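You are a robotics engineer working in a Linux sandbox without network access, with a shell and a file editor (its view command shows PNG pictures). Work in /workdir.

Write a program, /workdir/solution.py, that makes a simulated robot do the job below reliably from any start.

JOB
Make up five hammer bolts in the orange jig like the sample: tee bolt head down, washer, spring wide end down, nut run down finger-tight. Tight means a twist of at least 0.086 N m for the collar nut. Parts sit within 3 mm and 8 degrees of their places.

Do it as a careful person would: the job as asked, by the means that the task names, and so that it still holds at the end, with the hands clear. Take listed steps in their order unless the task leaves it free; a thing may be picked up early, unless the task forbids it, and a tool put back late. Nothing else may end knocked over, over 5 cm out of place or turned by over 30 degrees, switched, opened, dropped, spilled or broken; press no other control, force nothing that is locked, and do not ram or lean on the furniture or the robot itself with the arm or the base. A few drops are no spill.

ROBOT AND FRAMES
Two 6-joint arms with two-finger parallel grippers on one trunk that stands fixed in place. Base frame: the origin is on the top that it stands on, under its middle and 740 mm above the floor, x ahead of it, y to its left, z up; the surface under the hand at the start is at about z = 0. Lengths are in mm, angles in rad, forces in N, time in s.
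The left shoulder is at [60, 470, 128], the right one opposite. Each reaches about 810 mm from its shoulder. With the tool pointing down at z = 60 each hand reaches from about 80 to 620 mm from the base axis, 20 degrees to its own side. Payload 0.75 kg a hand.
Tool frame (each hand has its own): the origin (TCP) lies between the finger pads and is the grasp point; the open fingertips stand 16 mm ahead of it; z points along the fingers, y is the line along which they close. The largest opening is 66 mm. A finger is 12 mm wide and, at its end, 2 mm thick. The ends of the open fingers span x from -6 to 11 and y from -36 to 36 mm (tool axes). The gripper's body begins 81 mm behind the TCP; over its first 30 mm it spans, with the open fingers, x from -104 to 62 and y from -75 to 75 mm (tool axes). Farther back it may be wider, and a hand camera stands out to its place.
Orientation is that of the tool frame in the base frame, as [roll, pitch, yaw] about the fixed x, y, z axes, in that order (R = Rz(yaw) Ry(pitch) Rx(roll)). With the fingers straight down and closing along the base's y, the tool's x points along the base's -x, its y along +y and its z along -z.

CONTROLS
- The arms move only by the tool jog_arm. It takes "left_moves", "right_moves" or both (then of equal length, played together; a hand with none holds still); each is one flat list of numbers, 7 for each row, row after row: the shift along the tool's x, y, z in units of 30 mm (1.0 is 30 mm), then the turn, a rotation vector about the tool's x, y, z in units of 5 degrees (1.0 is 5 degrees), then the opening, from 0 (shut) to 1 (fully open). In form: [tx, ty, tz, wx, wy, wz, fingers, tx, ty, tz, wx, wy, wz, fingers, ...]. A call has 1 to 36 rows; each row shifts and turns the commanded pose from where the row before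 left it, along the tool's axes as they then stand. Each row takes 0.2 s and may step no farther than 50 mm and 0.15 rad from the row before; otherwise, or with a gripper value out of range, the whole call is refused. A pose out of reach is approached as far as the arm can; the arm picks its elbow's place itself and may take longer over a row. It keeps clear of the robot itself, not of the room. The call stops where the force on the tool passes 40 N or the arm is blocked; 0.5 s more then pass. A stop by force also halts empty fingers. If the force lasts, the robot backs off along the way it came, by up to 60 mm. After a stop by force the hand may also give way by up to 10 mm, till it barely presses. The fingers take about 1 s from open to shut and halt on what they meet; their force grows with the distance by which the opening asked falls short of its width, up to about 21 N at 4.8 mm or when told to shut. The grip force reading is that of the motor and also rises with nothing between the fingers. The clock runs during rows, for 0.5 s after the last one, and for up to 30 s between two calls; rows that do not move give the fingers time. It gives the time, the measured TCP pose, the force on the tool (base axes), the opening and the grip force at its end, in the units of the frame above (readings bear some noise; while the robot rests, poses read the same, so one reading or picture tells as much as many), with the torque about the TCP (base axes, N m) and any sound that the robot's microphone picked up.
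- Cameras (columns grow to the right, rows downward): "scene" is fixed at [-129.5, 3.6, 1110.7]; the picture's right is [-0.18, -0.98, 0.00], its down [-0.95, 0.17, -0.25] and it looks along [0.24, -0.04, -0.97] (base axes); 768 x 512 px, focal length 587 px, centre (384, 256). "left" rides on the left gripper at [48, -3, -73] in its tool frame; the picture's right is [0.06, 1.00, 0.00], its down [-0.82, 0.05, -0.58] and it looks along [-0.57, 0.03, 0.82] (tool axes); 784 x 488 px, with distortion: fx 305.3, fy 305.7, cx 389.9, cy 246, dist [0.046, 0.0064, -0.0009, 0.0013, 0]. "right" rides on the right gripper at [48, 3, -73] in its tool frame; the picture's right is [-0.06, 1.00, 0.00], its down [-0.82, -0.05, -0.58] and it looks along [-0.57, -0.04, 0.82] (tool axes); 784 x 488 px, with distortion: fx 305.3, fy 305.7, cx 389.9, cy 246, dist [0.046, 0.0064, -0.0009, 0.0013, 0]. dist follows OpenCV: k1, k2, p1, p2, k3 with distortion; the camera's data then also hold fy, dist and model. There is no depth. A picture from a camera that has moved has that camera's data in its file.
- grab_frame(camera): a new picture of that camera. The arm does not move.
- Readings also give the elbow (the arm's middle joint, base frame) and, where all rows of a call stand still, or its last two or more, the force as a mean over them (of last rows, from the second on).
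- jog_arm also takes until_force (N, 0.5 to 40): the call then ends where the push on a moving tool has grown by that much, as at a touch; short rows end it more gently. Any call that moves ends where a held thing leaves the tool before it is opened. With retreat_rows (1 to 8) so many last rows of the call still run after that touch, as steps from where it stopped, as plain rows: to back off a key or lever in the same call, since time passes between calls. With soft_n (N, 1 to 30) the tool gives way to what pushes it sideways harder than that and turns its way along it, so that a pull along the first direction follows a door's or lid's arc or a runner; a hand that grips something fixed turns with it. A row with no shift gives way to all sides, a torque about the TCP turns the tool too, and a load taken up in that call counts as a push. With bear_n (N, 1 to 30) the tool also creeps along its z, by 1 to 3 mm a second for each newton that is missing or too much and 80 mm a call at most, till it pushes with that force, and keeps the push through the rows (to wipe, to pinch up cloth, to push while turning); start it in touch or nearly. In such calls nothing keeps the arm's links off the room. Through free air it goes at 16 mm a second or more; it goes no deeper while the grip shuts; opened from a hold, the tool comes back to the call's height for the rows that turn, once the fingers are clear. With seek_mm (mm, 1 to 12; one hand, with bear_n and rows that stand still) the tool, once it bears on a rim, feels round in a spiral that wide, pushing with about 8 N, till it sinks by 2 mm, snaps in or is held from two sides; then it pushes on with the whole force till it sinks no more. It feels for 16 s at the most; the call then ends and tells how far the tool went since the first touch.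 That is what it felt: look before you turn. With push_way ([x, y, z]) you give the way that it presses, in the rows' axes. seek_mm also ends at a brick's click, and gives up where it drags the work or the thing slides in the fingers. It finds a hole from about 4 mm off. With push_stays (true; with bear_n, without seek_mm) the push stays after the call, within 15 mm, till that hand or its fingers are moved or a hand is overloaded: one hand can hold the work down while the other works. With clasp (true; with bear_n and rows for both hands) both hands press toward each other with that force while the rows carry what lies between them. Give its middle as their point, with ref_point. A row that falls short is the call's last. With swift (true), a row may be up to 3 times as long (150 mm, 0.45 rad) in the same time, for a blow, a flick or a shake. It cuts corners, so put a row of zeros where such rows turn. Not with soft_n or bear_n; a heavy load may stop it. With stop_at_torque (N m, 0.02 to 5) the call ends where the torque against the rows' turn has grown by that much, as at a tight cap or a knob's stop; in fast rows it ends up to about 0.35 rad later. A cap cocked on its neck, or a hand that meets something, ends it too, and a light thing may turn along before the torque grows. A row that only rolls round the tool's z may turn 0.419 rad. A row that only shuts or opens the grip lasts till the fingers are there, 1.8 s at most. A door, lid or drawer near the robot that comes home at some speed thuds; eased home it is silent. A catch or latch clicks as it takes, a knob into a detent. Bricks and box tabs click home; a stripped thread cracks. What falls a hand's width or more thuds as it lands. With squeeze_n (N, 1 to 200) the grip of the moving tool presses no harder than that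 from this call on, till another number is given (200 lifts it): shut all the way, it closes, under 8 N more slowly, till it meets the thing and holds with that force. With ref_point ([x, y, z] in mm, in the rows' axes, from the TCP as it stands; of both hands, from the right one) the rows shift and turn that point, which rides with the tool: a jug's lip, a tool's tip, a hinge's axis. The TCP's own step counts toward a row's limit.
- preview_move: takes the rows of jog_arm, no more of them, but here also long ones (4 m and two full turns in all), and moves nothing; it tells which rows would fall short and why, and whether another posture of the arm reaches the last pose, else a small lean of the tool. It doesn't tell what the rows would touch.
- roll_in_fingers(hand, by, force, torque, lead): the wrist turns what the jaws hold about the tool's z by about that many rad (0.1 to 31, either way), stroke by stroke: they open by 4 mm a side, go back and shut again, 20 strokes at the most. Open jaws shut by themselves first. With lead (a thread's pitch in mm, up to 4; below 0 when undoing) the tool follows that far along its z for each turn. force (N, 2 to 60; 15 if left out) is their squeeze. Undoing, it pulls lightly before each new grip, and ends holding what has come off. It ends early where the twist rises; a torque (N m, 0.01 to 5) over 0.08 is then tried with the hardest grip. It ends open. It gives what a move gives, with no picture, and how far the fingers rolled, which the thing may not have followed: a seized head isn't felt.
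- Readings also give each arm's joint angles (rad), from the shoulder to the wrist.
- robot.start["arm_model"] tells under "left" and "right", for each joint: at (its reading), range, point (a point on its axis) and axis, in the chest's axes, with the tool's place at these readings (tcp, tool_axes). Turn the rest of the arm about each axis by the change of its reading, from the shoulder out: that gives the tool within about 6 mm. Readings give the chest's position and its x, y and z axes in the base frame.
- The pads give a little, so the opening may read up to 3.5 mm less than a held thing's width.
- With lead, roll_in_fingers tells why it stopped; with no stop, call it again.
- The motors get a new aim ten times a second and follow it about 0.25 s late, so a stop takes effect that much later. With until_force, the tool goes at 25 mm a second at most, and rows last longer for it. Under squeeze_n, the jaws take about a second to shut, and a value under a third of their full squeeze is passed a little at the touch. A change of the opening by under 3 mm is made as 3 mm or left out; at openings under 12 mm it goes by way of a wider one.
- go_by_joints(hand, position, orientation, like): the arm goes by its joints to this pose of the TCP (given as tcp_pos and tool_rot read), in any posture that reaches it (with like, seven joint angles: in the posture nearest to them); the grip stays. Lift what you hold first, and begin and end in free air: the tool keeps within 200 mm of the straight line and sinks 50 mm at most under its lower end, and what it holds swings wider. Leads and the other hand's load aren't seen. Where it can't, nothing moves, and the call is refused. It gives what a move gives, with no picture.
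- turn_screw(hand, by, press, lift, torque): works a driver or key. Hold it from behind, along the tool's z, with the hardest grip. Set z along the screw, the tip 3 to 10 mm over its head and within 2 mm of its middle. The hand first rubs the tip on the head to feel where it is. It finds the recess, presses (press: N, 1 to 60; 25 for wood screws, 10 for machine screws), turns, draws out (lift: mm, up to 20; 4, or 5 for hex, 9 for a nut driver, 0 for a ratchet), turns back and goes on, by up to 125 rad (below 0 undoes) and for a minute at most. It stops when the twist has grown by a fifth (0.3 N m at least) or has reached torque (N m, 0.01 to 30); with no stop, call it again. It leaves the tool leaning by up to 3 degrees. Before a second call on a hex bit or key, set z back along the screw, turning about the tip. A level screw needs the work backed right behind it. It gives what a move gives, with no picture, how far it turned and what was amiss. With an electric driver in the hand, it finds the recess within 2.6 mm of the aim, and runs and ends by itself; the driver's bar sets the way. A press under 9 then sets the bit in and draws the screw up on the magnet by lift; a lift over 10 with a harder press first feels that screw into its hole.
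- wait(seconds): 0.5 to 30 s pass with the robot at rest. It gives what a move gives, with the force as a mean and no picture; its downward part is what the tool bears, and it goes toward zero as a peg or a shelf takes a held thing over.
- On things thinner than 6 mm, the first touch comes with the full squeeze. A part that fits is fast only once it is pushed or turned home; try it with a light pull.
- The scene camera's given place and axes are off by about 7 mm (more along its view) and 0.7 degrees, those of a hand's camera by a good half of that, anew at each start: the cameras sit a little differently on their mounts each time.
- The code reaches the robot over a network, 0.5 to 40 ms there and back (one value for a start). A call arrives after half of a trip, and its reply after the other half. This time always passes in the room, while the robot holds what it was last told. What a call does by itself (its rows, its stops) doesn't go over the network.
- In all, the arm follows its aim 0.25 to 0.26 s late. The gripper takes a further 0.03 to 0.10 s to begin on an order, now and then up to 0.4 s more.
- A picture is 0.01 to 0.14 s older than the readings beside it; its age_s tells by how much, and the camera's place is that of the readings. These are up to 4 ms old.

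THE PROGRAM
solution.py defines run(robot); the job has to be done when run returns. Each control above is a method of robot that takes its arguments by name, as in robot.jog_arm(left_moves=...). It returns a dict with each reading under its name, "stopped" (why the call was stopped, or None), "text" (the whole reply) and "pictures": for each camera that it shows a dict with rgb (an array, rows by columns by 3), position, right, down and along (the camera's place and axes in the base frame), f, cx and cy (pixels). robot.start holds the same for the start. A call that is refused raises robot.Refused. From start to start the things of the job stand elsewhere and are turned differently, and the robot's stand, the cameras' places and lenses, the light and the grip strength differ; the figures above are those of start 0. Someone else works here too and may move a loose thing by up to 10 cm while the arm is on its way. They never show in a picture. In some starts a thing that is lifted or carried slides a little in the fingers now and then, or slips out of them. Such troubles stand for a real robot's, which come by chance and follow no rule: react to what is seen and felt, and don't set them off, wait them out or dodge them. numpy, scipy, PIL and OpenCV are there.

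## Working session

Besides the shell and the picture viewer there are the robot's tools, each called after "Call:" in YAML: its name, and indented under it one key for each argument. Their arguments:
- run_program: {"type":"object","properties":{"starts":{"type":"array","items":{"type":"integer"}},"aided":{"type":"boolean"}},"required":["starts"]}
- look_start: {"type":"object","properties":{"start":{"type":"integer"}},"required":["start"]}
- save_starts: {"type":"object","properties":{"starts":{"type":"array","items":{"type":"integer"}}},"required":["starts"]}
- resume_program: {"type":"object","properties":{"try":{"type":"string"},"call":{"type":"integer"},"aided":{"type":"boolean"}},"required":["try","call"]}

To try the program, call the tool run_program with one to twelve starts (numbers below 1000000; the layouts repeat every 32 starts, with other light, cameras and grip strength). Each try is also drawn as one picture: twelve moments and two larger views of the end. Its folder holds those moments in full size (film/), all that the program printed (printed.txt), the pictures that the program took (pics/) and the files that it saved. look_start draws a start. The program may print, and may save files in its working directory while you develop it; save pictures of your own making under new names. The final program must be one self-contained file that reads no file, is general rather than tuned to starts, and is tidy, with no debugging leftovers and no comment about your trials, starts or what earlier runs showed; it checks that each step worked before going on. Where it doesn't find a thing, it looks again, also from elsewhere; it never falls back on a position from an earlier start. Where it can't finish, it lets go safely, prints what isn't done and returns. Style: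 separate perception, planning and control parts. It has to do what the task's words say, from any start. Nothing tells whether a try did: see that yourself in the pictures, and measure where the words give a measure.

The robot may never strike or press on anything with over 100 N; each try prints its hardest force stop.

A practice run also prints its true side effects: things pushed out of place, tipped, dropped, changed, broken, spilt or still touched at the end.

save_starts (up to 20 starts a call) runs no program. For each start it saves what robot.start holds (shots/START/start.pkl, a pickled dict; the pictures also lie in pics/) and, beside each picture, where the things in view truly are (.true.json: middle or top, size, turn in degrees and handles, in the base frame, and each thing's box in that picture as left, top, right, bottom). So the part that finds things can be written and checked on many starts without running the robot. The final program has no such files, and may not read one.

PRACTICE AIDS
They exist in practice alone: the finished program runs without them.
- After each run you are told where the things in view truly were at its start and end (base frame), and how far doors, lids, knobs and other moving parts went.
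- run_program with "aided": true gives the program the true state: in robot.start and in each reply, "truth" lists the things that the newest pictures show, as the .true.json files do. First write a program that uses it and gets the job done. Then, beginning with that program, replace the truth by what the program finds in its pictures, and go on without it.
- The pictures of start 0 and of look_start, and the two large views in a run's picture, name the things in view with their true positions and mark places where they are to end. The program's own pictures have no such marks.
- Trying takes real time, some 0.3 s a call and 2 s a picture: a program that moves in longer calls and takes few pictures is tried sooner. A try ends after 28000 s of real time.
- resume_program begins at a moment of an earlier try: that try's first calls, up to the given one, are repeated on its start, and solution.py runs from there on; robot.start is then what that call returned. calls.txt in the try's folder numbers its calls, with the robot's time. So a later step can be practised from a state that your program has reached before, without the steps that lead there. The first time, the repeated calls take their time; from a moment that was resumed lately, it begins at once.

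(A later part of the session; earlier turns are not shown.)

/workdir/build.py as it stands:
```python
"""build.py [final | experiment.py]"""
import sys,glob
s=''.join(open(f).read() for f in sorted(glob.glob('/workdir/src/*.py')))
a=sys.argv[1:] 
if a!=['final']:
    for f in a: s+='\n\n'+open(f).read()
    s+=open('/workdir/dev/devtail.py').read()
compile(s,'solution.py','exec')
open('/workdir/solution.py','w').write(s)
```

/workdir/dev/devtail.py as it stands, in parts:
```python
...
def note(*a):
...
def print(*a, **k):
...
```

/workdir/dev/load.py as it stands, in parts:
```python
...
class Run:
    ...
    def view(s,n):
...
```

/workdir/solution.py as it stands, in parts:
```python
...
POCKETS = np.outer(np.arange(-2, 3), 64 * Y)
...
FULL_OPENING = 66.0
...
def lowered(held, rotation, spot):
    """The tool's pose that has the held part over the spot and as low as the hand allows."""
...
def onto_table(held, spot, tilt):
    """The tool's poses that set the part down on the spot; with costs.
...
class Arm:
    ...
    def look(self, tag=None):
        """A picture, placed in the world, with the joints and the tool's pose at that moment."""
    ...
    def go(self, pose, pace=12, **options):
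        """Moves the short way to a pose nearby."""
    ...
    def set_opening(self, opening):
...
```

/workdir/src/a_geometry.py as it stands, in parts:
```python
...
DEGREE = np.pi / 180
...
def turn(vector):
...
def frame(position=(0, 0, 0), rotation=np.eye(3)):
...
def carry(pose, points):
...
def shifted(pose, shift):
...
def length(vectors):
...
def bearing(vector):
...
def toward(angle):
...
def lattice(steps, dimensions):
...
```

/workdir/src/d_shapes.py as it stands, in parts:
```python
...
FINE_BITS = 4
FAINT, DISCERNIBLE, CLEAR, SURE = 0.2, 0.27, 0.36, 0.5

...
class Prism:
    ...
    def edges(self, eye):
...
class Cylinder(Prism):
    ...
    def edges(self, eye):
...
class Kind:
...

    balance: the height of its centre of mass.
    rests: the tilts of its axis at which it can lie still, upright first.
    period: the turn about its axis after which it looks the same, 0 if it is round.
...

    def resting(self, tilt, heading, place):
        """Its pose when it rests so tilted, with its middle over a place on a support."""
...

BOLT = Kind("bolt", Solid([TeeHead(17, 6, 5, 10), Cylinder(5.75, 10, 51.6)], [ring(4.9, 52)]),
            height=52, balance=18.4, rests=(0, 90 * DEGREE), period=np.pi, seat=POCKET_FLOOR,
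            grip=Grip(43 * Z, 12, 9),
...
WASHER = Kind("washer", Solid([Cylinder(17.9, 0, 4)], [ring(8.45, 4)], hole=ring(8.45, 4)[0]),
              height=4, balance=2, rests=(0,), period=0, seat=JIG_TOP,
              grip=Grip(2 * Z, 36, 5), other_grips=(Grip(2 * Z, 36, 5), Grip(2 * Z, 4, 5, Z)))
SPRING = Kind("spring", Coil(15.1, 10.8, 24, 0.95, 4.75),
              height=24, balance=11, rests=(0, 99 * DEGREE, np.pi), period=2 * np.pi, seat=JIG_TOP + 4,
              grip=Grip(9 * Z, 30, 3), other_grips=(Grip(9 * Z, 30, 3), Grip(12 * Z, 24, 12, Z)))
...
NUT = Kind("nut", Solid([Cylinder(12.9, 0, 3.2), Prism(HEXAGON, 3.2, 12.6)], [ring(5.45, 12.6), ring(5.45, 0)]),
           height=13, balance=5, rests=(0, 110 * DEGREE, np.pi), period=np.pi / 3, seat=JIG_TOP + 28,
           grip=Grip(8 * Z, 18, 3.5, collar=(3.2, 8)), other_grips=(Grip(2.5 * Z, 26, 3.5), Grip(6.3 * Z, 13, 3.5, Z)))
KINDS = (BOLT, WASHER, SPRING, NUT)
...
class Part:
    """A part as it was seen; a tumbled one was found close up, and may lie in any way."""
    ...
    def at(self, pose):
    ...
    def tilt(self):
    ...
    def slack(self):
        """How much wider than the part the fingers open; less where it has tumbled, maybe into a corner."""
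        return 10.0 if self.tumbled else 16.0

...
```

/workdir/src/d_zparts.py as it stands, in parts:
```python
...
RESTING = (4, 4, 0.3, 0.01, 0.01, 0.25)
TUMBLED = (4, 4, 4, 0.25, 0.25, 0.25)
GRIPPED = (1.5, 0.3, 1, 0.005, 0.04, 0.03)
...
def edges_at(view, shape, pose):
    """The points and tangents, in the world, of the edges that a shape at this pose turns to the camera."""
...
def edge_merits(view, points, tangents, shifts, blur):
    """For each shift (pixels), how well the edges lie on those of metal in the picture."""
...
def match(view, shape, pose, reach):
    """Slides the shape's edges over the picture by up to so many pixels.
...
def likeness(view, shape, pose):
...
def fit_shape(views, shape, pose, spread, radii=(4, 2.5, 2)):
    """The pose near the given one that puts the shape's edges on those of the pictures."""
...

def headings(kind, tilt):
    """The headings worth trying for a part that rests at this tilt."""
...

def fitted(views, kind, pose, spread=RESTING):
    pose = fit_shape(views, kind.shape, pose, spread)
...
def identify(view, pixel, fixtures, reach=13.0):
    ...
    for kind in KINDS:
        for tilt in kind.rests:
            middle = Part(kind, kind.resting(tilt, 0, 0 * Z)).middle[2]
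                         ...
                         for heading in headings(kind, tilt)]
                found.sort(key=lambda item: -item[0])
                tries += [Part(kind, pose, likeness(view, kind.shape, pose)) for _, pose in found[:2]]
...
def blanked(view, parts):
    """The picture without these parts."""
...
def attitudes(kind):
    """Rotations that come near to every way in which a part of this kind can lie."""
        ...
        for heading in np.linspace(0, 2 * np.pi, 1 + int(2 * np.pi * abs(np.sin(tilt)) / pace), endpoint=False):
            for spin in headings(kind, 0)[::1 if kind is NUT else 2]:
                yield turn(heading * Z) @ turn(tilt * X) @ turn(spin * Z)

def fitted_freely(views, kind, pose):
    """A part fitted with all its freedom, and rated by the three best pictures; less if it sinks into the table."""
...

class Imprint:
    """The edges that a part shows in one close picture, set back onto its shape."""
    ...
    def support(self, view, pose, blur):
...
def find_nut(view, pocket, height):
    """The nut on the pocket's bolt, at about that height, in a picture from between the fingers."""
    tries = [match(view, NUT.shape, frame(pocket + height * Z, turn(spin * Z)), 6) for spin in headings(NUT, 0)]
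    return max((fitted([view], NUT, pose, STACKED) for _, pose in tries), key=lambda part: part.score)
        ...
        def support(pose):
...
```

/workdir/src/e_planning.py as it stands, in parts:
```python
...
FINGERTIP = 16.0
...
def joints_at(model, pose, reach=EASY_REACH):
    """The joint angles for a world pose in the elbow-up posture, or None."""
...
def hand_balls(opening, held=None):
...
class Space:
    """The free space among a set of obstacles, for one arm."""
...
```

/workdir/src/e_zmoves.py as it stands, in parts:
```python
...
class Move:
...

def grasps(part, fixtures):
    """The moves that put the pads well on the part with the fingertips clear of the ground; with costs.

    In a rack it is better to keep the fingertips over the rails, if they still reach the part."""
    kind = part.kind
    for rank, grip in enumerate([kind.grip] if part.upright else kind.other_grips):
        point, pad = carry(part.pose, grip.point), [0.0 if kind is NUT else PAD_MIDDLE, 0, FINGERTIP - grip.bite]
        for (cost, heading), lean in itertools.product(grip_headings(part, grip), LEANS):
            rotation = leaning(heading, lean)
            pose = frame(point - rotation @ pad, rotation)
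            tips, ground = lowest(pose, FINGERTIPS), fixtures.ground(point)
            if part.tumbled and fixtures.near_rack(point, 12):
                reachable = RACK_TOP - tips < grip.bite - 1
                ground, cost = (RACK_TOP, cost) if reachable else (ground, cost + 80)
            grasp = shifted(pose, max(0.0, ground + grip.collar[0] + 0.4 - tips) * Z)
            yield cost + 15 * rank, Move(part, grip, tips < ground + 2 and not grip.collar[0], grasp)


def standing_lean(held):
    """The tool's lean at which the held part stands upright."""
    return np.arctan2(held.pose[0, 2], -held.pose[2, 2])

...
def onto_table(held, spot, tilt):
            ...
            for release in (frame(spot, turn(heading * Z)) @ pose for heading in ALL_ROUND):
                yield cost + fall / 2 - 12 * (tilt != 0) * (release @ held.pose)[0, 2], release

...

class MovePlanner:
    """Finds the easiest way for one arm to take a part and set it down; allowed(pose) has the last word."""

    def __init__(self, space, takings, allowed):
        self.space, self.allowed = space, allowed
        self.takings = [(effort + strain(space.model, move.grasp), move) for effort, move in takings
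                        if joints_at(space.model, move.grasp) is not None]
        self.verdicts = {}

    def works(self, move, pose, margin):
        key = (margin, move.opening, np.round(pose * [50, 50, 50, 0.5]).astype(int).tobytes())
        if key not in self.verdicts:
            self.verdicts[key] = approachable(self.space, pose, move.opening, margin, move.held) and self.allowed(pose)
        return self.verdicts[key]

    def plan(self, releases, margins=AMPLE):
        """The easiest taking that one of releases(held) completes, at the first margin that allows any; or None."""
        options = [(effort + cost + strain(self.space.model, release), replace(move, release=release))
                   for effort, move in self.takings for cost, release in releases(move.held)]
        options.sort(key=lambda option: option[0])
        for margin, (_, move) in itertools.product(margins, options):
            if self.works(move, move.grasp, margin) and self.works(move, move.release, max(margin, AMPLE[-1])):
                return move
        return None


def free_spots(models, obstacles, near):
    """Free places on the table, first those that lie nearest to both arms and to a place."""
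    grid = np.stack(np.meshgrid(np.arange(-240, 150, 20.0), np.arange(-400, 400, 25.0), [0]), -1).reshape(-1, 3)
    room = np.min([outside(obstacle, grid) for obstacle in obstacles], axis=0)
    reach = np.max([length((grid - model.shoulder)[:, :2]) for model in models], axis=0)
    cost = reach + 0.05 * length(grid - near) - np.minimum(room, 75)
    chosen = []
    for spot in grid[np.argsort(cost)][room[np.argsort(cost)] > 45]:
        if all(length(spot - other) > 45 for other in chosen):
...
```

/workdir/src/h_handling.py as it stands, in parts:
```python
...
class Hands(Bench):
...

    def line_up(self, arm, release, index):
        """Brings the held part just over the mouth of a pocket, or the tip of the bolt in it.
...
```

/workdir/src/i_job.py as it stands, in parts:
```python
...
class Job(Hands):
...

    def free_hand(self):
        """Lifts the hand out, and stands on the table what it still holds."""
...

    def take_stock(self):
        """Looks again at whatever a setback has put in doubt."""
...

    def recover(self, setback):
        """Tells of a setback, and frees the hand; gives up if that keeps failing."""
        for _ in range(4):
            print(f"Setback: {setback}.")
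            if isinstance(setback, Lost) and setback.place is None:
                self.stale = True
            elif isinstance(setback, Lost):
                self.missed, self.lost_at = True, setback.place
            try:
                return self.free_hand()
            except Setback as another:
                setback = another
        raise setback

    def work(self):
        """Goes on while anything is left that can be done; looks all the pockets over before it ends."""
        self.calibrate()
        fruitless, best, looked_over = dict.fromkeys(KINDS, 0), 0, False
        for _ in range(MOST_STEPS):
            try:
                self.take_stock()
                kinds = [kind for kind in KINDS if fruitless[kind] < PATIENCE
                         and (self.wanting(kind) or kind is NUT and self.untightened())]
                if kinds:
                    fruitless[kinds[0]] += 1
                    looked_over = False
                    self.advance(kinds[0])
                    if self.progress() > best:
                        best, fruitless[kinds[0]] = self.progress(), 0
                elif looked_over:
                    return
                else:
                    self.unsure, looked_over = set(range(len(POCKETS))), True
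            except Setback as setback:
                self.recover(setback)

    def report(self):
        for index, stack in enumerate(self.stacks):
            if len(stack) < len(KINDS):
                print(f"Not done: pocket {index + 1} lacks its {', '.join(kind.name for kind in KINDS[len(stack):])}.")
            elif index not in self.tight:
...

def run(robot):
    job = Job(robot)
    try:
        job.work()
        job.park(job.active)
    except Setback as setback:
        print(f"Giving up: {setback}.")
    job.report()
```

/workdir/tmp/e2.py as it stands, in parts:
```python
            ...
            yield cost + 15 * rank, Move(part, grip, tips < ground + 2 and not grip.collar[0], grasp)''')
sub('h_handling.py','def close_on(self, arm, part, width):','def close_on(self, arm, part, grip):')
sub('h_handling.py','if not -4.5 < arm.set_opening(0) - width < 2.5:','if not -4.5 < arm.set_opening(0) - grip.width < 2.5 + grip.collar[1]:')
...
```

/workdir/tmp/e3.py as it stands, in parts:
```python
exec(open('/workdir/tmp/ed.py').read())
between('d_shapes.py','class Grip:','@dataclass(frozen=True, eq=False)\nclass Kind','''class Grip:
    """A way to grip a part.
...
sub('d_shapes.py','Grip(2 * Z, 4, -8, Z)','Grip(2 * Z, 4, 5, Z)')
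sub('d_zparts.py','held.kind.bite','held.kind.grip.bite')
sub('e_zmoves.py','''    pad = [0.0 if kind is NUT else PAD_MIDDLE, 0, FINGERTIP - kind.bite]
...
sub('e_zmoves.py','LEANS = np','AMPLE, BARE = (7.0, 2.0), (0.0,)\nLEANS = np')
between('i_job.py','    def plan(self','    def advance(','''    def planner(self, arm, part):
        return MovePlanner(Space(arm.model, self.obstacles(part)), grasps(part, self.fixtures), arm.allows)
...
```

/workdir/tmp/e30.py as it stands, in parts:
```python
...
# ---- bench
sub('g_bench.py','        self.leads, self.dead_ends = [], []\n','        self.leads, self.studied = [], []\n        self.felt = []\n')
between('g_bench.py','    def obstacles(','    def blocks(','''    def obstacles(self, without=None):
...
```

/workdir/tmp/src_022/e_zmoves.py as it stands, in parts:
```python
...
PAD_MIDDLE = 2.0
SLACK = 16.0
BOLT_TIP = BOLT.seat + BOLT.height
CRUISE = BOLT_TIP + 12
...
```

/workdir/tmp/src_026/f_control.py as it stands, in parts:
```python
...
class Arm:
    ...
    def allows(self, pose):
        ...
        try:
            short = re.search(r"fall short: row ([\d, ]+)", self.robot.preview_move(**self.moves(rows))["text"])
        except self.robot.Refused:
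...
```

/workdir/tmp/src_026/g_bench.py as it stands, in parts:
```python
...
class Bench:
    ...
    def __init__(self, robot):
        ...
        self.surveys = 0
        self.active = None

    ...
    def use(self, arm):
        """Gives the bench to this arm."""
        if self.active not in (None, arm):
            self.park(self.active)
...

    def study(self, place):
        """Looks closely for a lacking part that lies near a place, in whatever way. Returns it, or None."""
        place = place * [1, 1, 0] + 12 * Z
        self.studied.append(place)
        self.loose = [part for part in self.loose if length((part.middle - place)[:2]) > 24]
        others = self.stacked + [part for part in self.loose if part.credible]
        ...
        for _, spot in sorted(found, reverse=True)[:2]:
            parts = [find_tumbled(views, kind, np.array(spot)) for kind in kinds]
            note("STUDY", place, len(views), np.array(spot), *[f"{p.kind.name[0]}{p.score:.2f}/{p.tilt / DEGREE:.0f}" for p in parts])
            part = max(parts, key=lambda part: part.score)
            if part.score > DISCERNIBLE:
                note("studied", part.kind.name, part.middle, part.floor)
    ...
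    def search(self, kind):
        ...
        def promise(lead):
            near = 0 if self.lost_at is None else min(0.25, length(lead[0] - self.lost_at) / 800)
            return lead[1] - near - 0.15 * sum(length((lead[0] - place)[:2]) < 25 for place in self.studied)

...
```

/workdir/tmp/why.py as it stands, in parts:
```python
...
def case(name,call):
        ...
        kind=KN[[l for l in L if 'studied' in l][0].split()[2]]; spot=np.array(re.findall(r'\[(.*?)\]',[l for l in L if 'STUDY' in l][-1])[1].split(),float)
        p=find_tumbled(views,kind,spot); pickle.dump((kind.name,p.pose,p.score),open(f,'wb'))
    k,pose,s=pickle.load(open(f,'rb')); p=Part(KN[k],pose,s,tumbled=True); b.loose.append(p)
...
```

```bash
cd /workdir; sed -i 's/kind=KN\[\[l for l in L if .studied. in l\]\[0\].split()\[2\]\]/kind=KN[([l.split()[2] for l in L if "studied" in l]+["bolt"])[0]]/; s/\[l for l in L if .STUDY. in l\]\[-1\]/[l for l in L if "STUDY" in l][0]/' tmp/why.py; python3 tmp/why.py 026_start20:838 026_start13:340 026_start30:416 026_start30:728 | cut -c1-110; sed -n '50,75p' runs/026_start13/notes.txt | cut -c1-150
```

```text
spring [  45.51 -163.35   14.02] tilt 101 axis [-0.4   0.89 -0.19] tumbled True 0.44
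   right clear -2.1 low 6.3 False 15 24 -156 25 [  45. -163.   19.]
   right clear -2.9 low 7.2 False 15 24 -156 16 [  45. -164.   18.]
   right clear -3.0 low 7.2 False 15 24 24 -16 [  48. -162.   17.]
   right clear -3.2 low 5.4 False 15 24 -156 35 [  46. -163.   19.]
   left clear -17.2 low 11.4 False 0 30 -66 45 [  44. -159.   25.]
   NO PLAN 2.7
bolt [-95.14 345.54  14.86] tilt 90 axis [0.05 1.   0.  ] tumbled True 0.49
   left clear 18.0 low 13.0 False 95 12 87 16 [-95. 342.  24.]
   left clear 18.0 low 12.3 False 95 12 87 25 [-95. 340.  25.]
   left clear 18.0 low 11.4 True 95 12 87 35 [-95. 339.  25.]
   left clear 18.0 low 10.2 True 95 12 87 45 [-96. 338.  24.]
   PLAN left lean 16 55 12 True grasp [-94.47 359.53  24.26] to [-176.14  -47.77   46.81] 18 0.6
bolt [-133.24  -48.63   19.19] tilt 136 axis [ 0.7   0.03 -0.72] tumbled True 0.26
   left clear 18.0 low 7.8 True 0 12 2 0 [-121.  -48.   16.]
   left clear 18.0 low 7.6 True 0 12 2 -8 [-121.  -48.   17.]
   left clear 18.0 low 7.5 True 0 12 2 8 [-122.  -48.   17.]
   left clear 18.0 low 7.0 True 0 12 2 16 [-123.  -48.   18.]
   right clear 18.0 low 7.8 True 0 12 2 0 [-121.  -48.   16.]
   right clear 18.0 low 7.6 True 0 12 2 -8 [-121.  -48.   17.]
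   right clear 18.0 low 7.5 True 0 12 2 8 [-122.  -48.   17.]
   right clear 18.0 low 7.0 True 0 12 2 16 [-123.  -48.   18.]
   PLAN left lean 25 16 12 True grasp [-122.35  -48.18   18.7 ] to [-132.59  -45.72   23.34] 95 0.3
bolt [-94.91 -74.29  17.44] tilt 136 axis [ 0.69  0.08 -0.72] tumbled True 0.2
   left clear 18.0 low 7.8 True 0 12 7 0 [-83. -73.  16.]
   left clear 18.0 low 7.6 True 0 12 7 -8 [-82. -73.  17.]
   left clear 18.0 low 7.5 True 0 12 7 8 [-84. -73.  17.]
   left clear 18.0 low 7.0 True 0 12 7 16 [-85. -73.  18.]
   right clear 18.0 low 7.8 True 0 12 7 0 [-83. -73.  16.]
   right clear 18.0 low 7.6 True 0 12 7 -8 [-82. -73.  17.]
   right clear 18.0 low 7.5 True 0 12 7 8 [-84. -73.  17.]
   right clear 18.0 low 7.0 True 0 12 7 16 [-85. -73.  18.]
   PLAN left lean 16 25 12 True grasp [-81.48 -72.74  17.43] to [-89.84 -75.    24.99] 95 0.3
282 studied bolt [-94.9 343.5 18.9] 6.02
321 RELAY bolt left [-94.9 343.5 18.9] [-140.0 -77.0 20.4] 0.00 0.00 52 to 106.93
325 refined 0.56
325 loose bolt 0.56 [-0.1 0.0 0.0] 6.14 106.70
327 !! stopped in row 3 (left hand): the force on the tool passed its limit at 50 N (the readings are from after the stop); the commanded pose is now 
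327 PRINT Setback: the hand does not get down to a bolt.
340 STUDY [-95.0 343.6 12.0] 4 [-95.3 341.8 19.8] b0.67/107
340 studied bolt [-95.2 343.7 18.8] 6.00
1173 STUDY [-95.2 343.7 12.0] 4 [-95.0 340.5 20.3] b0.50/92
1173 studied bolt [-95.3 344.4 14.4] -2.12
1258 RELAY bolt left [-95.3 344.4 14.4] [-140.0 -77.0 25.0] 0.00 0.00 52 to 91.75
1262 refined 0.09
1262 PRINT Setback: a bolt is not where it was seen.
1275 STUDY [-95.3 344.4 12.0] 4 [-95.3 341.8 19.8] b0.67/106
1275 studied bolt [-95.2 343.5 18.7] 6.06
1314 RELAY bolt left [-95.2 343.5 18.7] [-140.0 -77.0 20.2] 0.00 0.00 52 to 106.30
1318 refined 0.56
1318 loose bolt 0.56 [0.1 0.1 -0.2] 5.75 106.68
1320 !! stopped in row 3 (left hand): the force on the tool passed its limit at 53 N (the readings are from after the stop); the commanded pose is now
1320 PRINT Setback: the hand does not get down to a bolt.
1333 STUDY [-95.1 343.6 12.0] 4 [-95.3 341.7 20.0] b0.66/107
1333 studied bolt [-95.2 343.4 18.6] 5.87
1405 RELAY bolt left [-95.2 343.4 18.6] [-152.8 -74.9 52.3] 55.00 0.00 12 to 161.63
1410 refined 0.80
1410 loose bolt 0.80 [-0.7 2.5 -0.7] 5.36 106.11
1412 !! stopped in row 3 (left hand): the force on the tool passed its limit at 40 N (the readings are from after the stop); the commanded pose is now
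```

View /workdir/tmp/a.png

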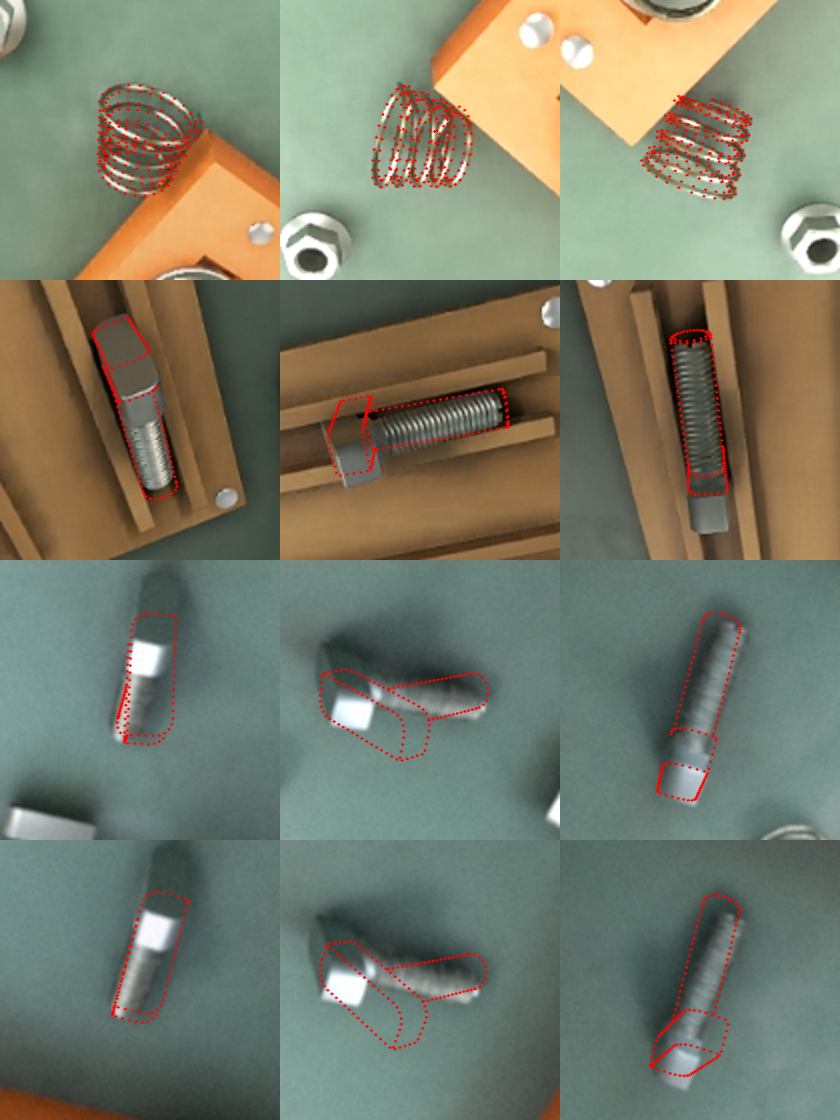

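```bash
cd /workdir; grep -n "rests\|resting(\|headings(" src/*.py; cat > tmp/e4.py <<'E'
exec(open('/workdir/tmp/ed.py').read())
sub('d_shapes.py','rests: the tilts of its axis at which it can lie still, upright first.','rests: the ways in which it can lie still, upright first: the tilt of its axis and its turn about that, in degrees.')
between('d_shapes.py','    def resting(','BOLT = Kind','''    def headings(self, tilt=0):
        """The headings worth trying for it when it rests at this tilt."""
        if 0 < tilt < 180:
            return np.arange(16) * np.pi / 8
        count = max(1, min(8, round(self.period / (20 * DEGREE))))
        return np.arange(count) / count * self.period

    def resting(self, rest, place):
        """Its poses, at every heading, when it rests in that way with its middle over a place on a support."""
        attitude = turn(rest[0] * DEGREE * X) @ turn(rest[1] * DEGREE * Z)
        middle, lowest = attitude @ (self.height / 2 * Z), (self.shape.corners @ attitude[2]).min()
        lying = frame(-np.array([middle[0], middle[1], lowest]), attitude)
        return [frame(place, turn(heading * Z)) @ lying for heading in self.headings(rest[0])]


''')
sub('d_shapes.py','rests=(0, 90 * DEGREE), period=np.pi, seat','rests=((0, 0), (90, 0), (106, 90)), period=np.pi, seat')
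sub('d_shapes.py','rests=(0,)','rests=((0, 0),)')
sub('d_shapes.py','rests=(0, 99 * DEGREE, np.pi)','rests=((0, 0), (99, 0), (180, 0))')
sub('d_shapes.py','rests=(0, 110 * DEGREE, np.pi)','rests=((0, 0), (110, 0), (180, 0))')
between('d_zparts.py','def headings(','def fitted(','')
between('d_zparts.py','        for tilt in kind.rests:','                found.sort(','''        for rest in kind.rests:
            middle = Part(kind, kind.resting(rest, 0 * Z)[0]).middle[2]
            for height in fixtures.supports(kind, view.on_level(pixel, middle + RACK_PLATE)[0]):
                place = view.on_level(pixel, middle + height)[0] - middle * Z
                pixels = int(reach * view.focal[0] / (view.eye[2] - middle))
                found = [match(view, kind.shape, pose, pixels) for pose in kind.resting(rest, place)]
''')
sub('d_zparts.py','headings(kind, 0)','kind.headings()',9)
sub('d_zparts.py','headings(NUT, 0)','NUT.headings()',9)
between('d_zparts.py','def fitted_freely(','class Imprint','''def best_placed(views, shape, poses, place, shifts, count):
    """So many of the poses, all near the place, each slid by the one of the shifts that suits the pictures best."""
    moves, tries = [view.project(place + shifts) - view.project(place) for view in views], []
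    for pose in poses:
        merits = sum(edge_merits(view, *edges_at(view, shape, pose), move, 2.5) for view, move in zip(views, moves))
        tries.append((merits.max(), shifted(pose, shifts[merits.argmax()])))
    return [pose for _, pose in sorted(tries, key=lambda item: -item[0])[:count]]


def fitted_all_round(views, kind, pose, spread):
    """A part fitted to the pictures, and rated by the three best of them; less if it sinks into the table."""
    part = Part(kind, fit_shape(views, kind.shape, pose, spread, (7, 5, 3, 2, 2)), tumbled=True)
    scores = sorted(likeness(view, kind.shape, part.pose) for view in views)
    return replace(part, score=np.mean(scores[-3:]) * np.interp(part.floor, [-8, -2], [0.5, 1]))


def find_resting(views, kind, place, fixtures):
    """The part of this kind, lying still by itself near the place, that best explains the pictures."""
    shifts = lattice(np.arange(-15, 16, 2.5), 2) @ [X, Y]
    poses = [pose for rest, height in itertools.product(kind.rests, fixtures.supports(kind, place))
             for pose in best_placed(views, kind.shape, kind.resting(rest, place * [1, 1, 0] + height * Z), place, shifts, 2)]
    return max((fitted_all_round(views, kind, pose, SETTLED) for pose in poses), key=lambda part: part.score)


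def find_propped(views, kind, place):
    """The part of this kind, lying in any way at the place, that best explains the pictures."""
    centre = kind.shape.edges(1000 * X)[0].mean(0)
    poses = [frame(place - rotation @ centre, rotation) for rotation in attitudes(kind)]
    poses = best_placed(views, kind.shape, poses, place, lattice(np.arange(-7.5, 8, 3), 3), 12)
    best = max((fitted_all_round(views, kind, pose, TUMBLED) for pose in poses), key=lambda part: part.score)
    spun = [best.pose @ frame(rotation=turn(spin * DEGREE * Z)) for spin in (-30, -15, 15, 30)]
    return max([best] + [fitted_all_round(views, kind, pose, TUMBLED) for pose in spun], key=lambda part: part.score)


def find_tumbled(views, kind, place, fixtures):
    """The part of this kind near the place; it is taken to lie by itself unless another way fits clearly better."""
    resting, propped = find_resting(views, kind, place, fixtures), find_propped(views, kind, place)
    return propped if propped.score > 1.2 * resting.score else resting


''')
sub('d_zparts.py','TUMBLED = (','SETTLED = (4, 4, 1, 0.03, 0.03, 0.25)\nTUMBLED = (')
sub('g_bench.py','find_tumbled(views, kind, np.array(spot))','find_tumbled(views, kind, np.array(spot), self.fixtures)')
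sub('tmp/why.py','find_tumbled(views,kind,spot)','find_tumbled(views,kind,spot,b.fixtures)')
E
python3 tmp/e4.py; cat > tmp/n5.py <<'E'
exec(open('/workdir/tmp/why.py').read().split("\nif __name__")[0])
out=[]
for d in sorted(glob.glob('runs/026_*'))[int(sys.argv[1])::2]:
    name=d[5:]; seen=[]
    for l in open(d+'/notes.txt'):
        if ' STUDY ' in l and 'nothing' not in l:
            call=int(l.split()[0]); spot=np.array(re.findall(r'\[(.*?)\]',l)[1].split(),float)
            if any(length(spot-s)<4 for s in seen): continue
            seen.append(spot)
            ks=[(w[0],float(w[1:5]),w[6:]) for w in l.split(']')[-1].split()]
            k,s,t=max(ks,key=lambda k:k[1]); kind=[x for x in KINDS if x.name[0]==k][0]
            R,b=at(name,call); views=[blanked(R.view(n),b.stacked+[p for p in b.loose if p.credible]) for n in study_views(R,call)]
            p=find_resting(views,kind,spot,b.fixtures)
            print(name[9:],call,k,spot.round(),f'was {s}/{t} rest {p.score:.2f}/{p.tilt/DEGREE:.0f} f{p.floor:.0f}',flush=True)
E
(OMP_NUM_THREADS=1 timeout 570 python3 tmp/n5.py 0 > tmp/o0.txt 2>&1 &  OMP_NUM_THREADS=1 timeout 570 python3 tmp/n5.py 1 > tmp/o1.txt 2>&1; wait); cat tmp/o0.txt tmp/o1.txt | wc -l; tail -2 tmp/o0.txt
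```

```text
src/d_shapes.py:143:    rests: the tilts of its axis at which it can lie still, upright first.
src/d_shapes.py:152:    rests: tuple
src/d_shapes.py:158:    def resting(self, tilt, heading, place):
src/d_shapes.py:159:        """Its pose when it rests so tilted, with its middle over a place on a support."""
src/d_shapes.py:167:            height=52, balance=18.4, rests=(0, 90 * DEGREE), period=np.pi, seat=POCKET_FLOOR,
src/d_shapes.py:172:              height=4, balance=2, rests=(0,), period=0, seat=JIG_TOP,
src/d_shapes.py:175:              height=24, balance=11, rests=(0, 99 * DEGREE, np.pi), period=2 * np.pi, seat=JIG_TOP + 4,
src/d_shapes.py:179:           height=13, balance=5, rests=(0, 110 * DEGREE, np.pi), period=np.pi / 3, seat=JIG_TOP + 28,
src/d_zparts.py:100:def headings(kind, tilt):
src/d_zparts.py:101:    """The headings worth trying for a part that rests at this tilt."""
src/d_zparts.py:128:        for tilt in kind.rests:
src/d_zparts.py:129:            middle = Part(kind, kind.resting(tilt, 0, 0 * Z)).middle[2]
src/d_zparts.py:133:                found = [match(view, kind.shape, kind.resting(tilt, heading, place), pixels)
src/d_zparts.py:134:                         for heading in headings(kind, tilt)]
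src/d_zparts.py:213:            for spin in headings(kind, 0)[::1 if kind is NUT else 2]:
src/d_zparts.py:290:    tries = [match(view, NUT.shape, frame(pocket + height * Z, turn(spin * Z)), 6) for spin in headings(NUT, 0)]
src/d_zparts.py:299:    for spin in headings(kind, 0):
src/d_zparts.py:316:        spins = [np.pi / 2] if kind is BOLT else headings(kind, 0)
src/e_zmoves.py:74:def grip_headings(part, grip):
src/e_zmoves.py:93:        for (cost, heading), lean in itertools.product(grip_headings(part, grip), LEANS):
129
8 1171 n [-181.   25.   11.] was 0.7/0 rest 0.70/0 f-0
8 1215 n [283. -97.  15.] was 0.8/1 rest 0.79/1 f-1
```

```bash
cd /workdir; cat tmp/o0.txt tmp/o1.txt | python3 -c "
import sys,re
same=0
for l in sys.stdin:
    m=re.search(r'was ([\d.]+)/(\d+) rest ([\d.]+)/(\d+)',l); a,ta,b,tb=map(float,m.groups())
    if abs(ta-tb)<8 and abs(a-b)<0.12*a+0.02 and a>0.27: same+=1
    elif max(a,b)>0.2: print(re.sub(' +',' ',l),end='')
print(same)"
```

```text
13 205 b [-97. 329. 25.] was 0.5/91 rest 0.26/107 f6
2 908 s [-199. 23. 17.] was 0.44/100 rest 0.32/100 f-0
21 139 b [-21. 192. 24.] was 0.45/63 rest 0.17/104 f-1
21 374 b [220. -68. 22.] was 0.28/102 rest 0.18/105 f3
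30 238 b [-74. 243. 20.] was 0.59/90 rest 0.45/85 f6
30 345 b [-54. -70. 17.] was 0.44/56 rest 0.25/3 f-0
30 362 b [40. 79. 21.] was 0.62/143 rest 0.20/105 f-0
30 386 b [36. 81. 23.] was 0.58/142 rest 0.15/103 f1
30 416 b [-138. -51. 18.] was 0.26/136 rest 0.29/106 f0
30 529 b [ -41. -118. 12.] was 0.25/102 rest 0.13/89 f3
30 529 b [-118. -51. 13.] was 0.23/108 rest 0.24/107 f2
30 728 b [-102. -76. 18.] was 0.21/136 rest 0.30/106 f-0
17 139 b [-87. 305. 21.] was 0.58/92 rest 0.36/92 f8
17 784 s [-181. 25. 16.] was 0.5/101 rest 0.38/98 f0
20 190 b [-15. -7. 26.] was 0.37/91 rest 0.24/89 f24
20 792 s [ 42. -150. 19.] was 0.29/84 rest 0.34/100 f1
20 995 n [ 126. -264. 11.] was 0.38/179 rest 0.75/1 f1
22 177 b [-121. 247. 18.] was 0.68/108 rest 0.40/105 f0
22 232 b [-170. 205. 13.] was 0.53/90 rest 0.38/89 f0
27 773 s [ -89. -125. 29.] was 0.23/13 rest 0.09/3 f2
27 1022 s [-164. 31. 18.] was 0.34/82 rest 0.31/98 f1
9 137 b [-76. 245. 21.] was 0.56/91 rest 0.32/88 f8
9 417 w [ 35. 153. 16.] was 0.58/55 rest 0.27/7 f-2
9 901 s [-30. -22. 32.] was 0.23/114 rest 0.16/99 f25
96
```

```bash
cd /workdir; cat > tmp/n6.py <<'E'
exec(open('/workdir/tmp/why.py').read().split("\nif __name__")[0])
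R,b=at('026_start13',1318); b.felt=[]
p=min(b.loose,key=lambda p:length(p.middle-[-95,343,18]))
print([(q.kind.name,q.middle.round()) for q in b.loose if length(q.middle-p.middle)<150])
a=b.arms[0]; sp=Space(a.model,b.obstacles(p)); print(length((p.middle-a.model.shoulder)[:2]), a.model.shoulder, bearing(p.middle-a.model.shoulder)/DEGREE)
for cost,m in grasps(p,b.fixtures):
    if m.grip.line is not None and m.grip.width==12 and m.grasp[2,3]>30:
        balls=hand_balls(m.opening); q=joints_at(a.model,m.grasp)
        print(cost,round(heading_of(m.grasp)/DEGREE),round(np.arctan2(m.grasp[:3,2]@toward(heading_of(m.grasp)),-m.grasp[2,2])/DEGREE),m.grasp[:3,3].round(),q is not None and q.round(1),round(sp.clearance(m.grasp,balls)),approachable(sp,m.grasp,m.opening,2,m.held))
import collections
print(collections.Counter(re.sub(r'[\d.]+','N',o['text'])[:170] for nm,k,o in R.log[1275:1314] if nm=='preview_move').most_common(4))
print([o['text'][:400] for nm,k,o in R.log[1275:1314] if nm=='preview_move'][0])
E
python3 tmp/n6.py
```

```text
[('washer', array([ 39., 304.,  20.])), ('washer', array([ 43., 374.,   8.])), ('bolt', array([-95., 344.,  19.]))]
154.4279489847608 [-243.62  386.2   130.64] -16.04748867002924
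30 -92 0 [-95. 325.  44.] [ 0.4 -0.5  2.7  0.1  0.9 -1.2] 18 False
30 -92 -8 [-95. 324.  44.] [ 0.5 -0.4  2.6 -0.1  0.9 -1. ] 18 False
30 -92 8 [-95. 326.  44.] [ 0.2 -0.5  2.7  0.2  0.9 -1.5] 18 True
30 -92 -16 [-96. 323.  43.] [ 0.7 -0.3  2.6 -0.2  1.  -0.8] 18 False
30 -92 16 [-95. 327.  44.] [ 0.  -0.5  2.7  0.4  0.9 -1.8] 18 True
30 -92 -25 [-96. 322.  43.] [ 0.8 -0.2  2.6 -0.3  1.1 -0.6] 18 False
30 -92 25 [-95. 328.  45.] [-0.2 -0.4  2.7  0.6  1.  -2.1] 18 True
30 -92 -35 [-96. 321.  43.] [ 0.9 -0.1  2.5 -0.4  1.2 -0.5] 18 True
30 -92 35 [-95. 329.  45.] [-0.4 -0.3  2.7  0.7  1.1 -2.4] -1 False
30 -92 -45 [-96. 321.  42.] [ 1.   0.   2.5 -0.4  1.3 -0.3] 18 True
30 -92 45 [-95. 331.  44.] [-0.5 -0.2  2.7  0.8  1.2 -2.6] -30 False
30 -92 -55 [-96. 320.  40.] [ 1.   0.2  2.4 -0.4  1.4 -0.3] 17 True
30 -92 55 [-95. 332.  43.] False -53 False
30 88 0 [-95. 329.  44.] [ 0.3 -0.5  2.7  0.1  0.9  1.9] 18 False
30 88 -8 [-95. 330.  44.] [ 0.2 -0.5  2.7  0.2  0.9  1.6] 18 True
30 88 8 [-95. 328.  44.] [ 0.5 -0.4  2.6 -0.1  0.9  2.2] 18 False
30 88 -16 [-95. 331.  43.] [-0.  -0.5  2.7  0.4  0.9  1.3] 15 True
30 88 16 [-95. 327.  44.] [ 0.6 -0.3  2.6 -0.2  1.   2.4] 18 False
30 88 -25 [-95. 332.  43.] [-0.2 -0.4  2.7  0.6  1.   1. ] 0 False
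30 88 25 [-95. 326.  45.] [ 0.8 -0.2  2.6 -0.3  1.1  2.5] 18 False
30 88 -35 [-95. 333.  43.] [-0.4 -0.3  2.7  0.7  1.1  0.7] -13 False
30 88 35 [-95. 325.  45.] [ 0.9 -0.1  2.5 -0.4  1.2  2.7] 18 True
30 88 -45 [-95. 333.  42.] [-0.5 -0.1  2.7  0.8  1.2  0.5] -32 False
30 88 45 [-96. 323.  44.] [ 0.9  0.   2.5 -0.4  1.3  2.8] 18 True
30 88 -55 [-95. 334.  40.] False -56 False
30 88 55 [-96. 322.  43.] [ 1.   0.2  2.4 -0.4  1.4  2.9] 18 True
[("left hand would fall short: row N, N (row N: the arm would meet the robot's body; short by N mm and N rad; no clear posture reaches the last pose from here; it does with ", 28), ("left hand would fall short: row N, N, N (row N: the arm would meet the robot's body; short by N mm and N rad; no clear posture reaches the last pose from here)", 5), ("left hand would fall short: row N, N, N (row N: the arm would meet the robot's body; short by N mm and N rad; no clear posture reaches the last pose from here; it does wi", 5), ('every row is in reach', 1)]
left hand would fall short: row 7, 8 (row 7: the arm would meet the robot's body; short by 4.0 mm and 0.0 rad; no clear posture reaches the last pose from here; it does with the tool turned by [-0.017, 0.506, -0.105] rad about the base axes)
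```

```bash
cd /workdir; cat > tmp/e5.py <<'E'
exec(open('/workdir/tmp/ed.py').read())
between('e_zmoves.py','def grasps(','def standing_lean','''def grasps(part, fixtures):
    """The moves that put the pads well on the part with the fingertips clear of the ground; with costs.

    A tumbled part may also be taken with the pads' edge. In a rack it is better to keep the fingertips
    over the rails, if they still reach the part."""
    grips = [part.kind.grip] if part.upright else part.kind.other_grips
    for (rank, grip), aside in itertools.product(enumerate(grips), (0, -4, 4) if part.tumbled else [0]):
        point = carry(part.pose, grip.point)
        pad = [aside + (part.kind is not NUT) * PAD_MIDDLE, 0, FINGERTIP - grip.bite]
        for (cost, heading), lean in itertools.product(grip_headings(part, grip), LEANS):
            rotation = leaning(heading, lean)
            pose = frame(point - rotation @ pad, rotation)
            tips, ground = lowest(pose, FINGERTIPS), fixtures.ground(point)
            if part.tumbled and fixtures.near_rack(point, 12):
                reachable = RACK_TOP - tips < grip.bite - 1
                ground, cost = (RACK_TOP, cost) if reachable else (ground, cost + 80)
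            grasp = shifted(pose, max(0.0, ground + grip.collar[0] + 0.4 - tips) * Z)
            yield cost + 15 * rank + 12 * abs(aside), Move(part, grip, tips < ground + 2 and not grip.collar[0], grasp)


''')
between('e_zmoves.py','    def works(self','def free_spots','''    def works(self, move, pose, margin):
        key = (margin, move.opening, np.round(pose * [50, 50, 50, 0.5]).astype(int).tobytes())
        if key not in self.verdicts:
            self.verdicts[key] = approachable(self.space, pose, move.opening, margin, move.held) and self.allowed(pose)
        return self.verdicts[key]

    def plan(self, releases, margins=AMPLE):
        """The easiest taking that one of releases(held) completes, at the first margin that allows any; or None."""
        for margin in margins:
            least, best = np.inf, None
            for effort, move in self.takings:
                if effort > least + MOST_GAIN:
                    break
                options = [(effort + cost + strain(self.space.model, pose), pose) for cost, pose in releases(move.held)]
                for total, release in sorted(options, key=lambda option: option[0]):
                    if total >= least or not self.works(move, move.grasp, margin):
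                        break
                    if self.works(move, release, max(margin, AMPLE[-1])):
                        least, best = total, replace(move, release=release)
            if best:
                return best
        return None


''')
sub('e_zmoves.py','''                if effort > least + MOST_GAIN:
                    break
''','''                if effort >= least:
                    break
''')
sub('e_zmoves.py','''        self.takings = [(effort + strain(space.model, move.grasp), move) for effort, move in takings
                        if joints_at(space.model, move.grasp) is not None]
''','''        self.takings = sorted(((effort + strain(space.model, move.grasp), move) for effort, move in takings),
                              key=lambda taking: taking[0])
''')
sub('e_zmoves.py','''                options = [(effort + cost + strain(self.space.model, pose), pose) for cost, pose in releases(move.held)]
                for total, release in sorted(options, key=lambda option: option[0]):
                    if total >= least or not self.works(move, move.grasp, margin):
                        break
                    if self.works(move, release, max(margin, AMPLE[-1])):
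                        least, best = total, replace(move, release=release)
''','''                poses = releases(move.held) if self.clear(move, move.grasp, margin) else []
                options = [(effort + cost + strain(self.space.model, pose), pose) for cost, pose in poses]
                for total, release in sorted(options, key=lambda option: option[0]):
                    if (total < least and self.clear(move, release, max(margin, AMPLE[-1]))
                            and self.allowed(move.grasp) and self.allowed(release)):
                        least, best = total, replace(move, release=release)
''')
between('e_zmoves.py','class MovePlanner','    def plan(self','''class MovePlanner:
    """Finds the easiest way for one arm to take a part and set it down; allows(pose) has the last word."""

    def __init__(self, space, takings, allows):
        self.space, self.allows = space, allows
        self.takings = sorted(((effort + strain(space.model, move.grasp), move) for effort, move in takings),
                              key=lambda taking: taking[0])
        self.verdicts = {}

    def remembered(self, pose, question, answer):
        key = (question, np.round(pose * [50, 50, 50, 0.5]).astype(int).tobytes())
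        if key not in self.verdicts:
            self.verdicts[key] = answer()
        return self.verdicts[key]

    def clear(self, move, pose, margin):
        return self.remembered(pose, (move.opening, margin),
                               lambda: approachable(self.space, pose, move.opening, margin, move.held))

    def allowed(self, pose):
        return self.remembered(pose, None, lambda: self.allows(pose))

''')
sub('e_zmoves.py','yield cost + fall / 2 - 12 * (tilt != 0) * (release @ held.pose)[0, 2], release','yield cost + fall / 2 + 12 * (tilt != 0) * (1 - (release @ held.pose)[0, 2]), release')
sub('g_bench.py','''        self.studied.append(place)
''','''        enough = FAINT if self.times_studied(place) else DISCERNIBLE
        self.studied.append(place)
''')
sub('g_bench.py','if part.score > DISCERNIBLE:','if part.score > enough:')
sub('g_bench.py','0.15 * sum(length((lead[0] - place)[:2]) < 25 for place in self.studied)','0.15 * self.times_studied(lead[0])')
sub('g_bench.py','    def study(self','''    def times_studied(self, place):
        return sum(length((place - other)[:2]) < 25 for other in self.studied)

    def study(self''')
E
python3 tmp/e5.py; rm tmp/case_*; python3 tmp/why.py 026_start9:479 026_start20:838 026_start30:416 026_start30:728 026_start13:340| grep -v clear
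```

```text
washer [ 37.69 152.83  14.92] tilt 54 axis [0.81 0.01 0.59] tumbled True 0.57
   PLAN left lean 8 3 36 False grasp [ 45.16 152.94  24.98] to [-180.     19.52   25.43] 43 0.2
spring [  45.51 -163.34   14.03] tilt 101 axis [-0.4   0.9  -0.19] tumbled True 0.44
   PLAN right lean 16 0 24 True grasp [  48.27 -162.1    18.26] to [-180.     23.26   19.04] 101 0.9
bolt [-138.1   -49.13   12.45] tilt 106 axis [ 0.96  0.04 -0.27] tumbled True 0.29
   PLAN left lean 35 52 12 True grasp [-118.99  -48.25   16.95] to [-136.9   -48.21   49.85] 18 1.1
bolt [-101.89  -74.68   12.05] tilt 106 axis [ 0.96  0.04 -0.27] tumbled True 0.3
   PLAN left lean 0 0 12 True grasp [-86.44 -73.98  16.4 ] to [-124.53  -50.     17.31] 106 6.8
bolt [-95.07 343.64  18.72] tilt 107 axis [ 0.02  0.96 -0.29] tumbled True 0.65
   PLAN left lean 8 0 12 True grasp [-95.69 326.26  44.41] to [-160.79  -74.6    38.03] 99 3.8
```

```bash
cd /workdir; cat > tmp/e6.py <<'E'
exec(open('/workdir/tmp/ed.py').read())
between('i_job.py','    def free_hand(','    def take_stock','''    def clear_release(self, arm):
        """The easiest pose in which to set the held part down on a free spot, or None."""
        space, held = Space(arm.model, self.obstacles()), arm.held
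        options = [(cost + strain(arm.model, release), release) for spot in self.spots(held.at(arm.pose @ held.pose))
                   for tilt in (0, None) for cost, release in onto_table(held, spot, tilt)]
        options.sort(key=lambda option: option[0])
        return next((pose for _, pose in options if approachable(space, pose, arm.gap + held.slack, 5, held)), None)

    def free_hand(self, on_the_spot):
        """Lifts the hand out, and sets down what it still holds: on a free spot, or else right where it is."""
        arm = self.active
        if not arm.held and arm.opening == 0:
            arm.set_opening(min(FULL_OPENING, arm.gap + SLACK))
        self.rise(arm)
        if arm.held and not on_the_spot and (release := self.clear_release(arm)) is not None:
            self.stand_aside(arm, release)
        elif arm.held:
            self.lay_down(arm)

''')
between('i_job.py','    def recover(','    def report','''    def recover(self, setback):
        """Tells of a setback, and frees the hand; gives up if that keeps failing."""
        for attempt in range(4):
            print(f"Setback: {setback}.")
            if isinstance(setback, Lost) and setback.place is None:
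                self.stale = True
            elif isinstance(setback, Lost):
                self.missed, self.lost_at = True, setback.place
            try:
                return self.free_hand(on_the_spot=attempt > 1)
            except Setback as another:
                setback = another
        raise setback

    def prepare(self):
        try:
            self.calibrate()
        except Setback as setback:
            self.recover(setback)
            self.calibrate()

    def work(self):
        """Goes on while anything is left that can be done; looks all the pockets over before it ends."""
        fruitless, best, looked_over = dict.fromkeys(KINDS, 0), 0, False
        for _ in range(MOST_STEPS):
            try:
                self.take_stock()
                kinds = [kind for kind in KINDS if fruitless[kind] < PATIENCE
                         and (self.wanting(kind) or kind is NUT and self.untightened())]
                if kinds:
                    fruitless[kinds[0]] += 1
                    looked_over = False
                    self.advance(kinds[0])
                    if self.progress() > best:
                        best, fruitless[kinds[0]] = self.progress(), 0
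                elif looked_over:
                    return
                else:
                    self.unsure, looked_over = set(range(len(POCKETS))), True
            except (Setback, ValueError) as setback:
                note(__import__("traceback").format_exc()) if isinstance(setback, ValueError) else None
                self.recover(setback)

    def withdraw(self):
        """Ends with the fingers empty and the hands clear of the work."""
        with contextlib.suppress(Setback):
            if self.active.held:
                self.lay_down(self.active)
        with contextlib.suppress(Setback):
            self.park(self.active)

''')
between('i_job.py','def run(robot)',None,'''def run(robot):
    job = Job(robot)
    try:
        job.prepare()
        job.work()
    except Setback as setback:
        print(f"Giving up: {setback}.")
    job.withdraw()
    job.report()
''')
sub('h_handling.py','    def line_up(self','''    def lay_down(self, arm):
        """Lowers the held part on to whatever is below it, and lets go."""
        self.missed, self.lost_at = True, carry(arm.pose, arm.held.middle)
        with contextlib.suppress(Setback):
            arm.go(lowered(arm.held, arm.pose[:3, :3], self.lost_at * [1, 1, 0]), pace=6, until_force=15)
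        if arm.held:
            self.let_go(arm)
        self.rise(arm)

    def line_up(self''')
sub('d_shapes.py','return 10.0 if self.tumbled else 16.0','return SLACK - 6 * self.tumbled')
sub('d_shapes.py','FAINT, DISCERNIBLE','SLACK = 16.0\nFAINT, DISCERNIBLE')
sub('g_bench.py','self.active = None','self.active = self.arms[0]')
sub('g_bench.py','if self.active not in (None, arm):','if self.active is not arm:')
open('/workdir/build.py','w').write('''"""build.py [final | experiment.py]"""
import sys,glob,re
s=''.join(open(f).read() for f in sorted(glob.glob('/workdir/src/*.py')))
a=sys.argv[1:] 
if a==['final']:
    s=re.sub(r'(?m)^ *note\\(.*\\n','',s)
    s=re.sub(r'look\\(("\\w+"|tag)\\)','look()',s)
    s=re.sub(r', tag=(None|"\\w+")','',s)
    assert not re.search(r'\\bnote\\b|\\btag\\b',s)
else:
    for f in a: s+='\\n\\n'+open(f).read()
    s+=open('/workdir/dev/devtail.py').read()
compile(s,'solution.py','exec')
open('/workdir/solution.py','w').write(s)
''')
E
python3 tmp/e6.py; python3 build.py final; wc solution.py; awk 'length>120' solution.py | cut -c1-150; python3 -m pyflakes solution.py 2>&1 | head; cat dev/ends.py; ls runs/026_start2; head -c 600 runs/026_start2/calls.txt; sed -n 1,30p src/a_geometry.py
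```

```text
  2581  14275 119407 solution.py
             for pose in best_placed(views, kind.shape, kind.resting(rest, place * [1, 1, 0] + height * Z), place, shifts, 2)]
        found = [(density - length(spot - place) / 200, tuple(spot)) for spot, density in heaps(views, place, (80, 80), 2)
        return [index for index, stack in enumerate(self.stacks) if len(stack) == len(KINDS) and index not in self.tight]
python3.13: No module named pyflakes
exec(open('/workdir/dev/load.py').read())
import sys
def final_truth(R):
    """latest sighting of each (pocket, kind)"""
    off=offset(R);F={}
    for n in R.notes:
        for t in n['truth'] or []:
            c=np.array(t['centre'])+off;i=np.argmin(length(POCKETS[:,:2]-c[:2]))
            if length((c-POCKETS[i])[:2])<8 and t['name'].split()[-1] in KN: F[i,t['name'].split()[-1]]=(c-POCKETS[i],t['tilt'],t['yaw'])
    return F
if __name__=='__main__':
  for r in sys.argv[1:]:
    R=Run(r);F=final_truth(R)
    print(r,' | '.join(k[0]+' '+' '.join('%.1f'%length(F[i,k][0][:2])+('' if F[i,k][1]<2 else 't%d'%F[i,k][1]) if (i,k) in F else '-' for i in range(5)) for k in KN),'z',[int(F[i,'nut'][0][2]) for i in range(5) if (i,'nut') in F])
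calls.txt
film
film.png
log.pkl
notes.txt
pics
printed.txt
solution.py
1 0.8 s go_by_joints
2 5.9 s jog_arm
3 6.6 s go_by_joints
4 11.4 s jog_arm
5 11.4 s grab_frame
6 12.2 s go_by_joints
7 17.6 s jog_arm
8 17.6 s grab_frame
9 19.2 s go_by_joints
10 21.1 s jog_arm
11 21.1 s grab_frame
12 22.3 s go_by_joints
13 25.1 s jog_arm
14 25.1 s grab_frame
15 26.2 s go_by_joints
16 31.2 s jog_arm
17 31.2 s grab_frame
18 32.5 s go_by_joints
19 37.7 s jog_arm
20 37.7 s grab_frame
21 39.0 s go_by_joints
22 43.3 s jog_arm
23 43.3 s grab_frame
24 44.5 s go_by_joints
25 49.5 s jog_arm
26 49.5 s grab_frame
27 50.7 s go_by_joints
28 55.0 s jog_arm
29 55.0 s grab_frame
30 56.2 s go_import contextlib
import copy
import itertools
import re
from dataclasses import dataclass, field, replace
from functools import cache, cached_property

import cv2
import numpy as np
from scipy import ndimage
from scipy.spatial.transform import Rotation

# =============================================================================
# Geometry
# =============================================================================

X, Y, Z = np.eye(3)
POINTING_DOWN = np.diag([-1.0, 1.0, -1.0])
DEGREE = np.pi / 180
POSE_STEPS = np.array([0.01] * 3 + [1e-4] * 3)


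def turn(vector):
    return cv2.Rodrigues(np.array(vector, float))[0]


def turn_vector(rotation):
    return Rotation.from_matrix(rotation).as_rotvec()
```

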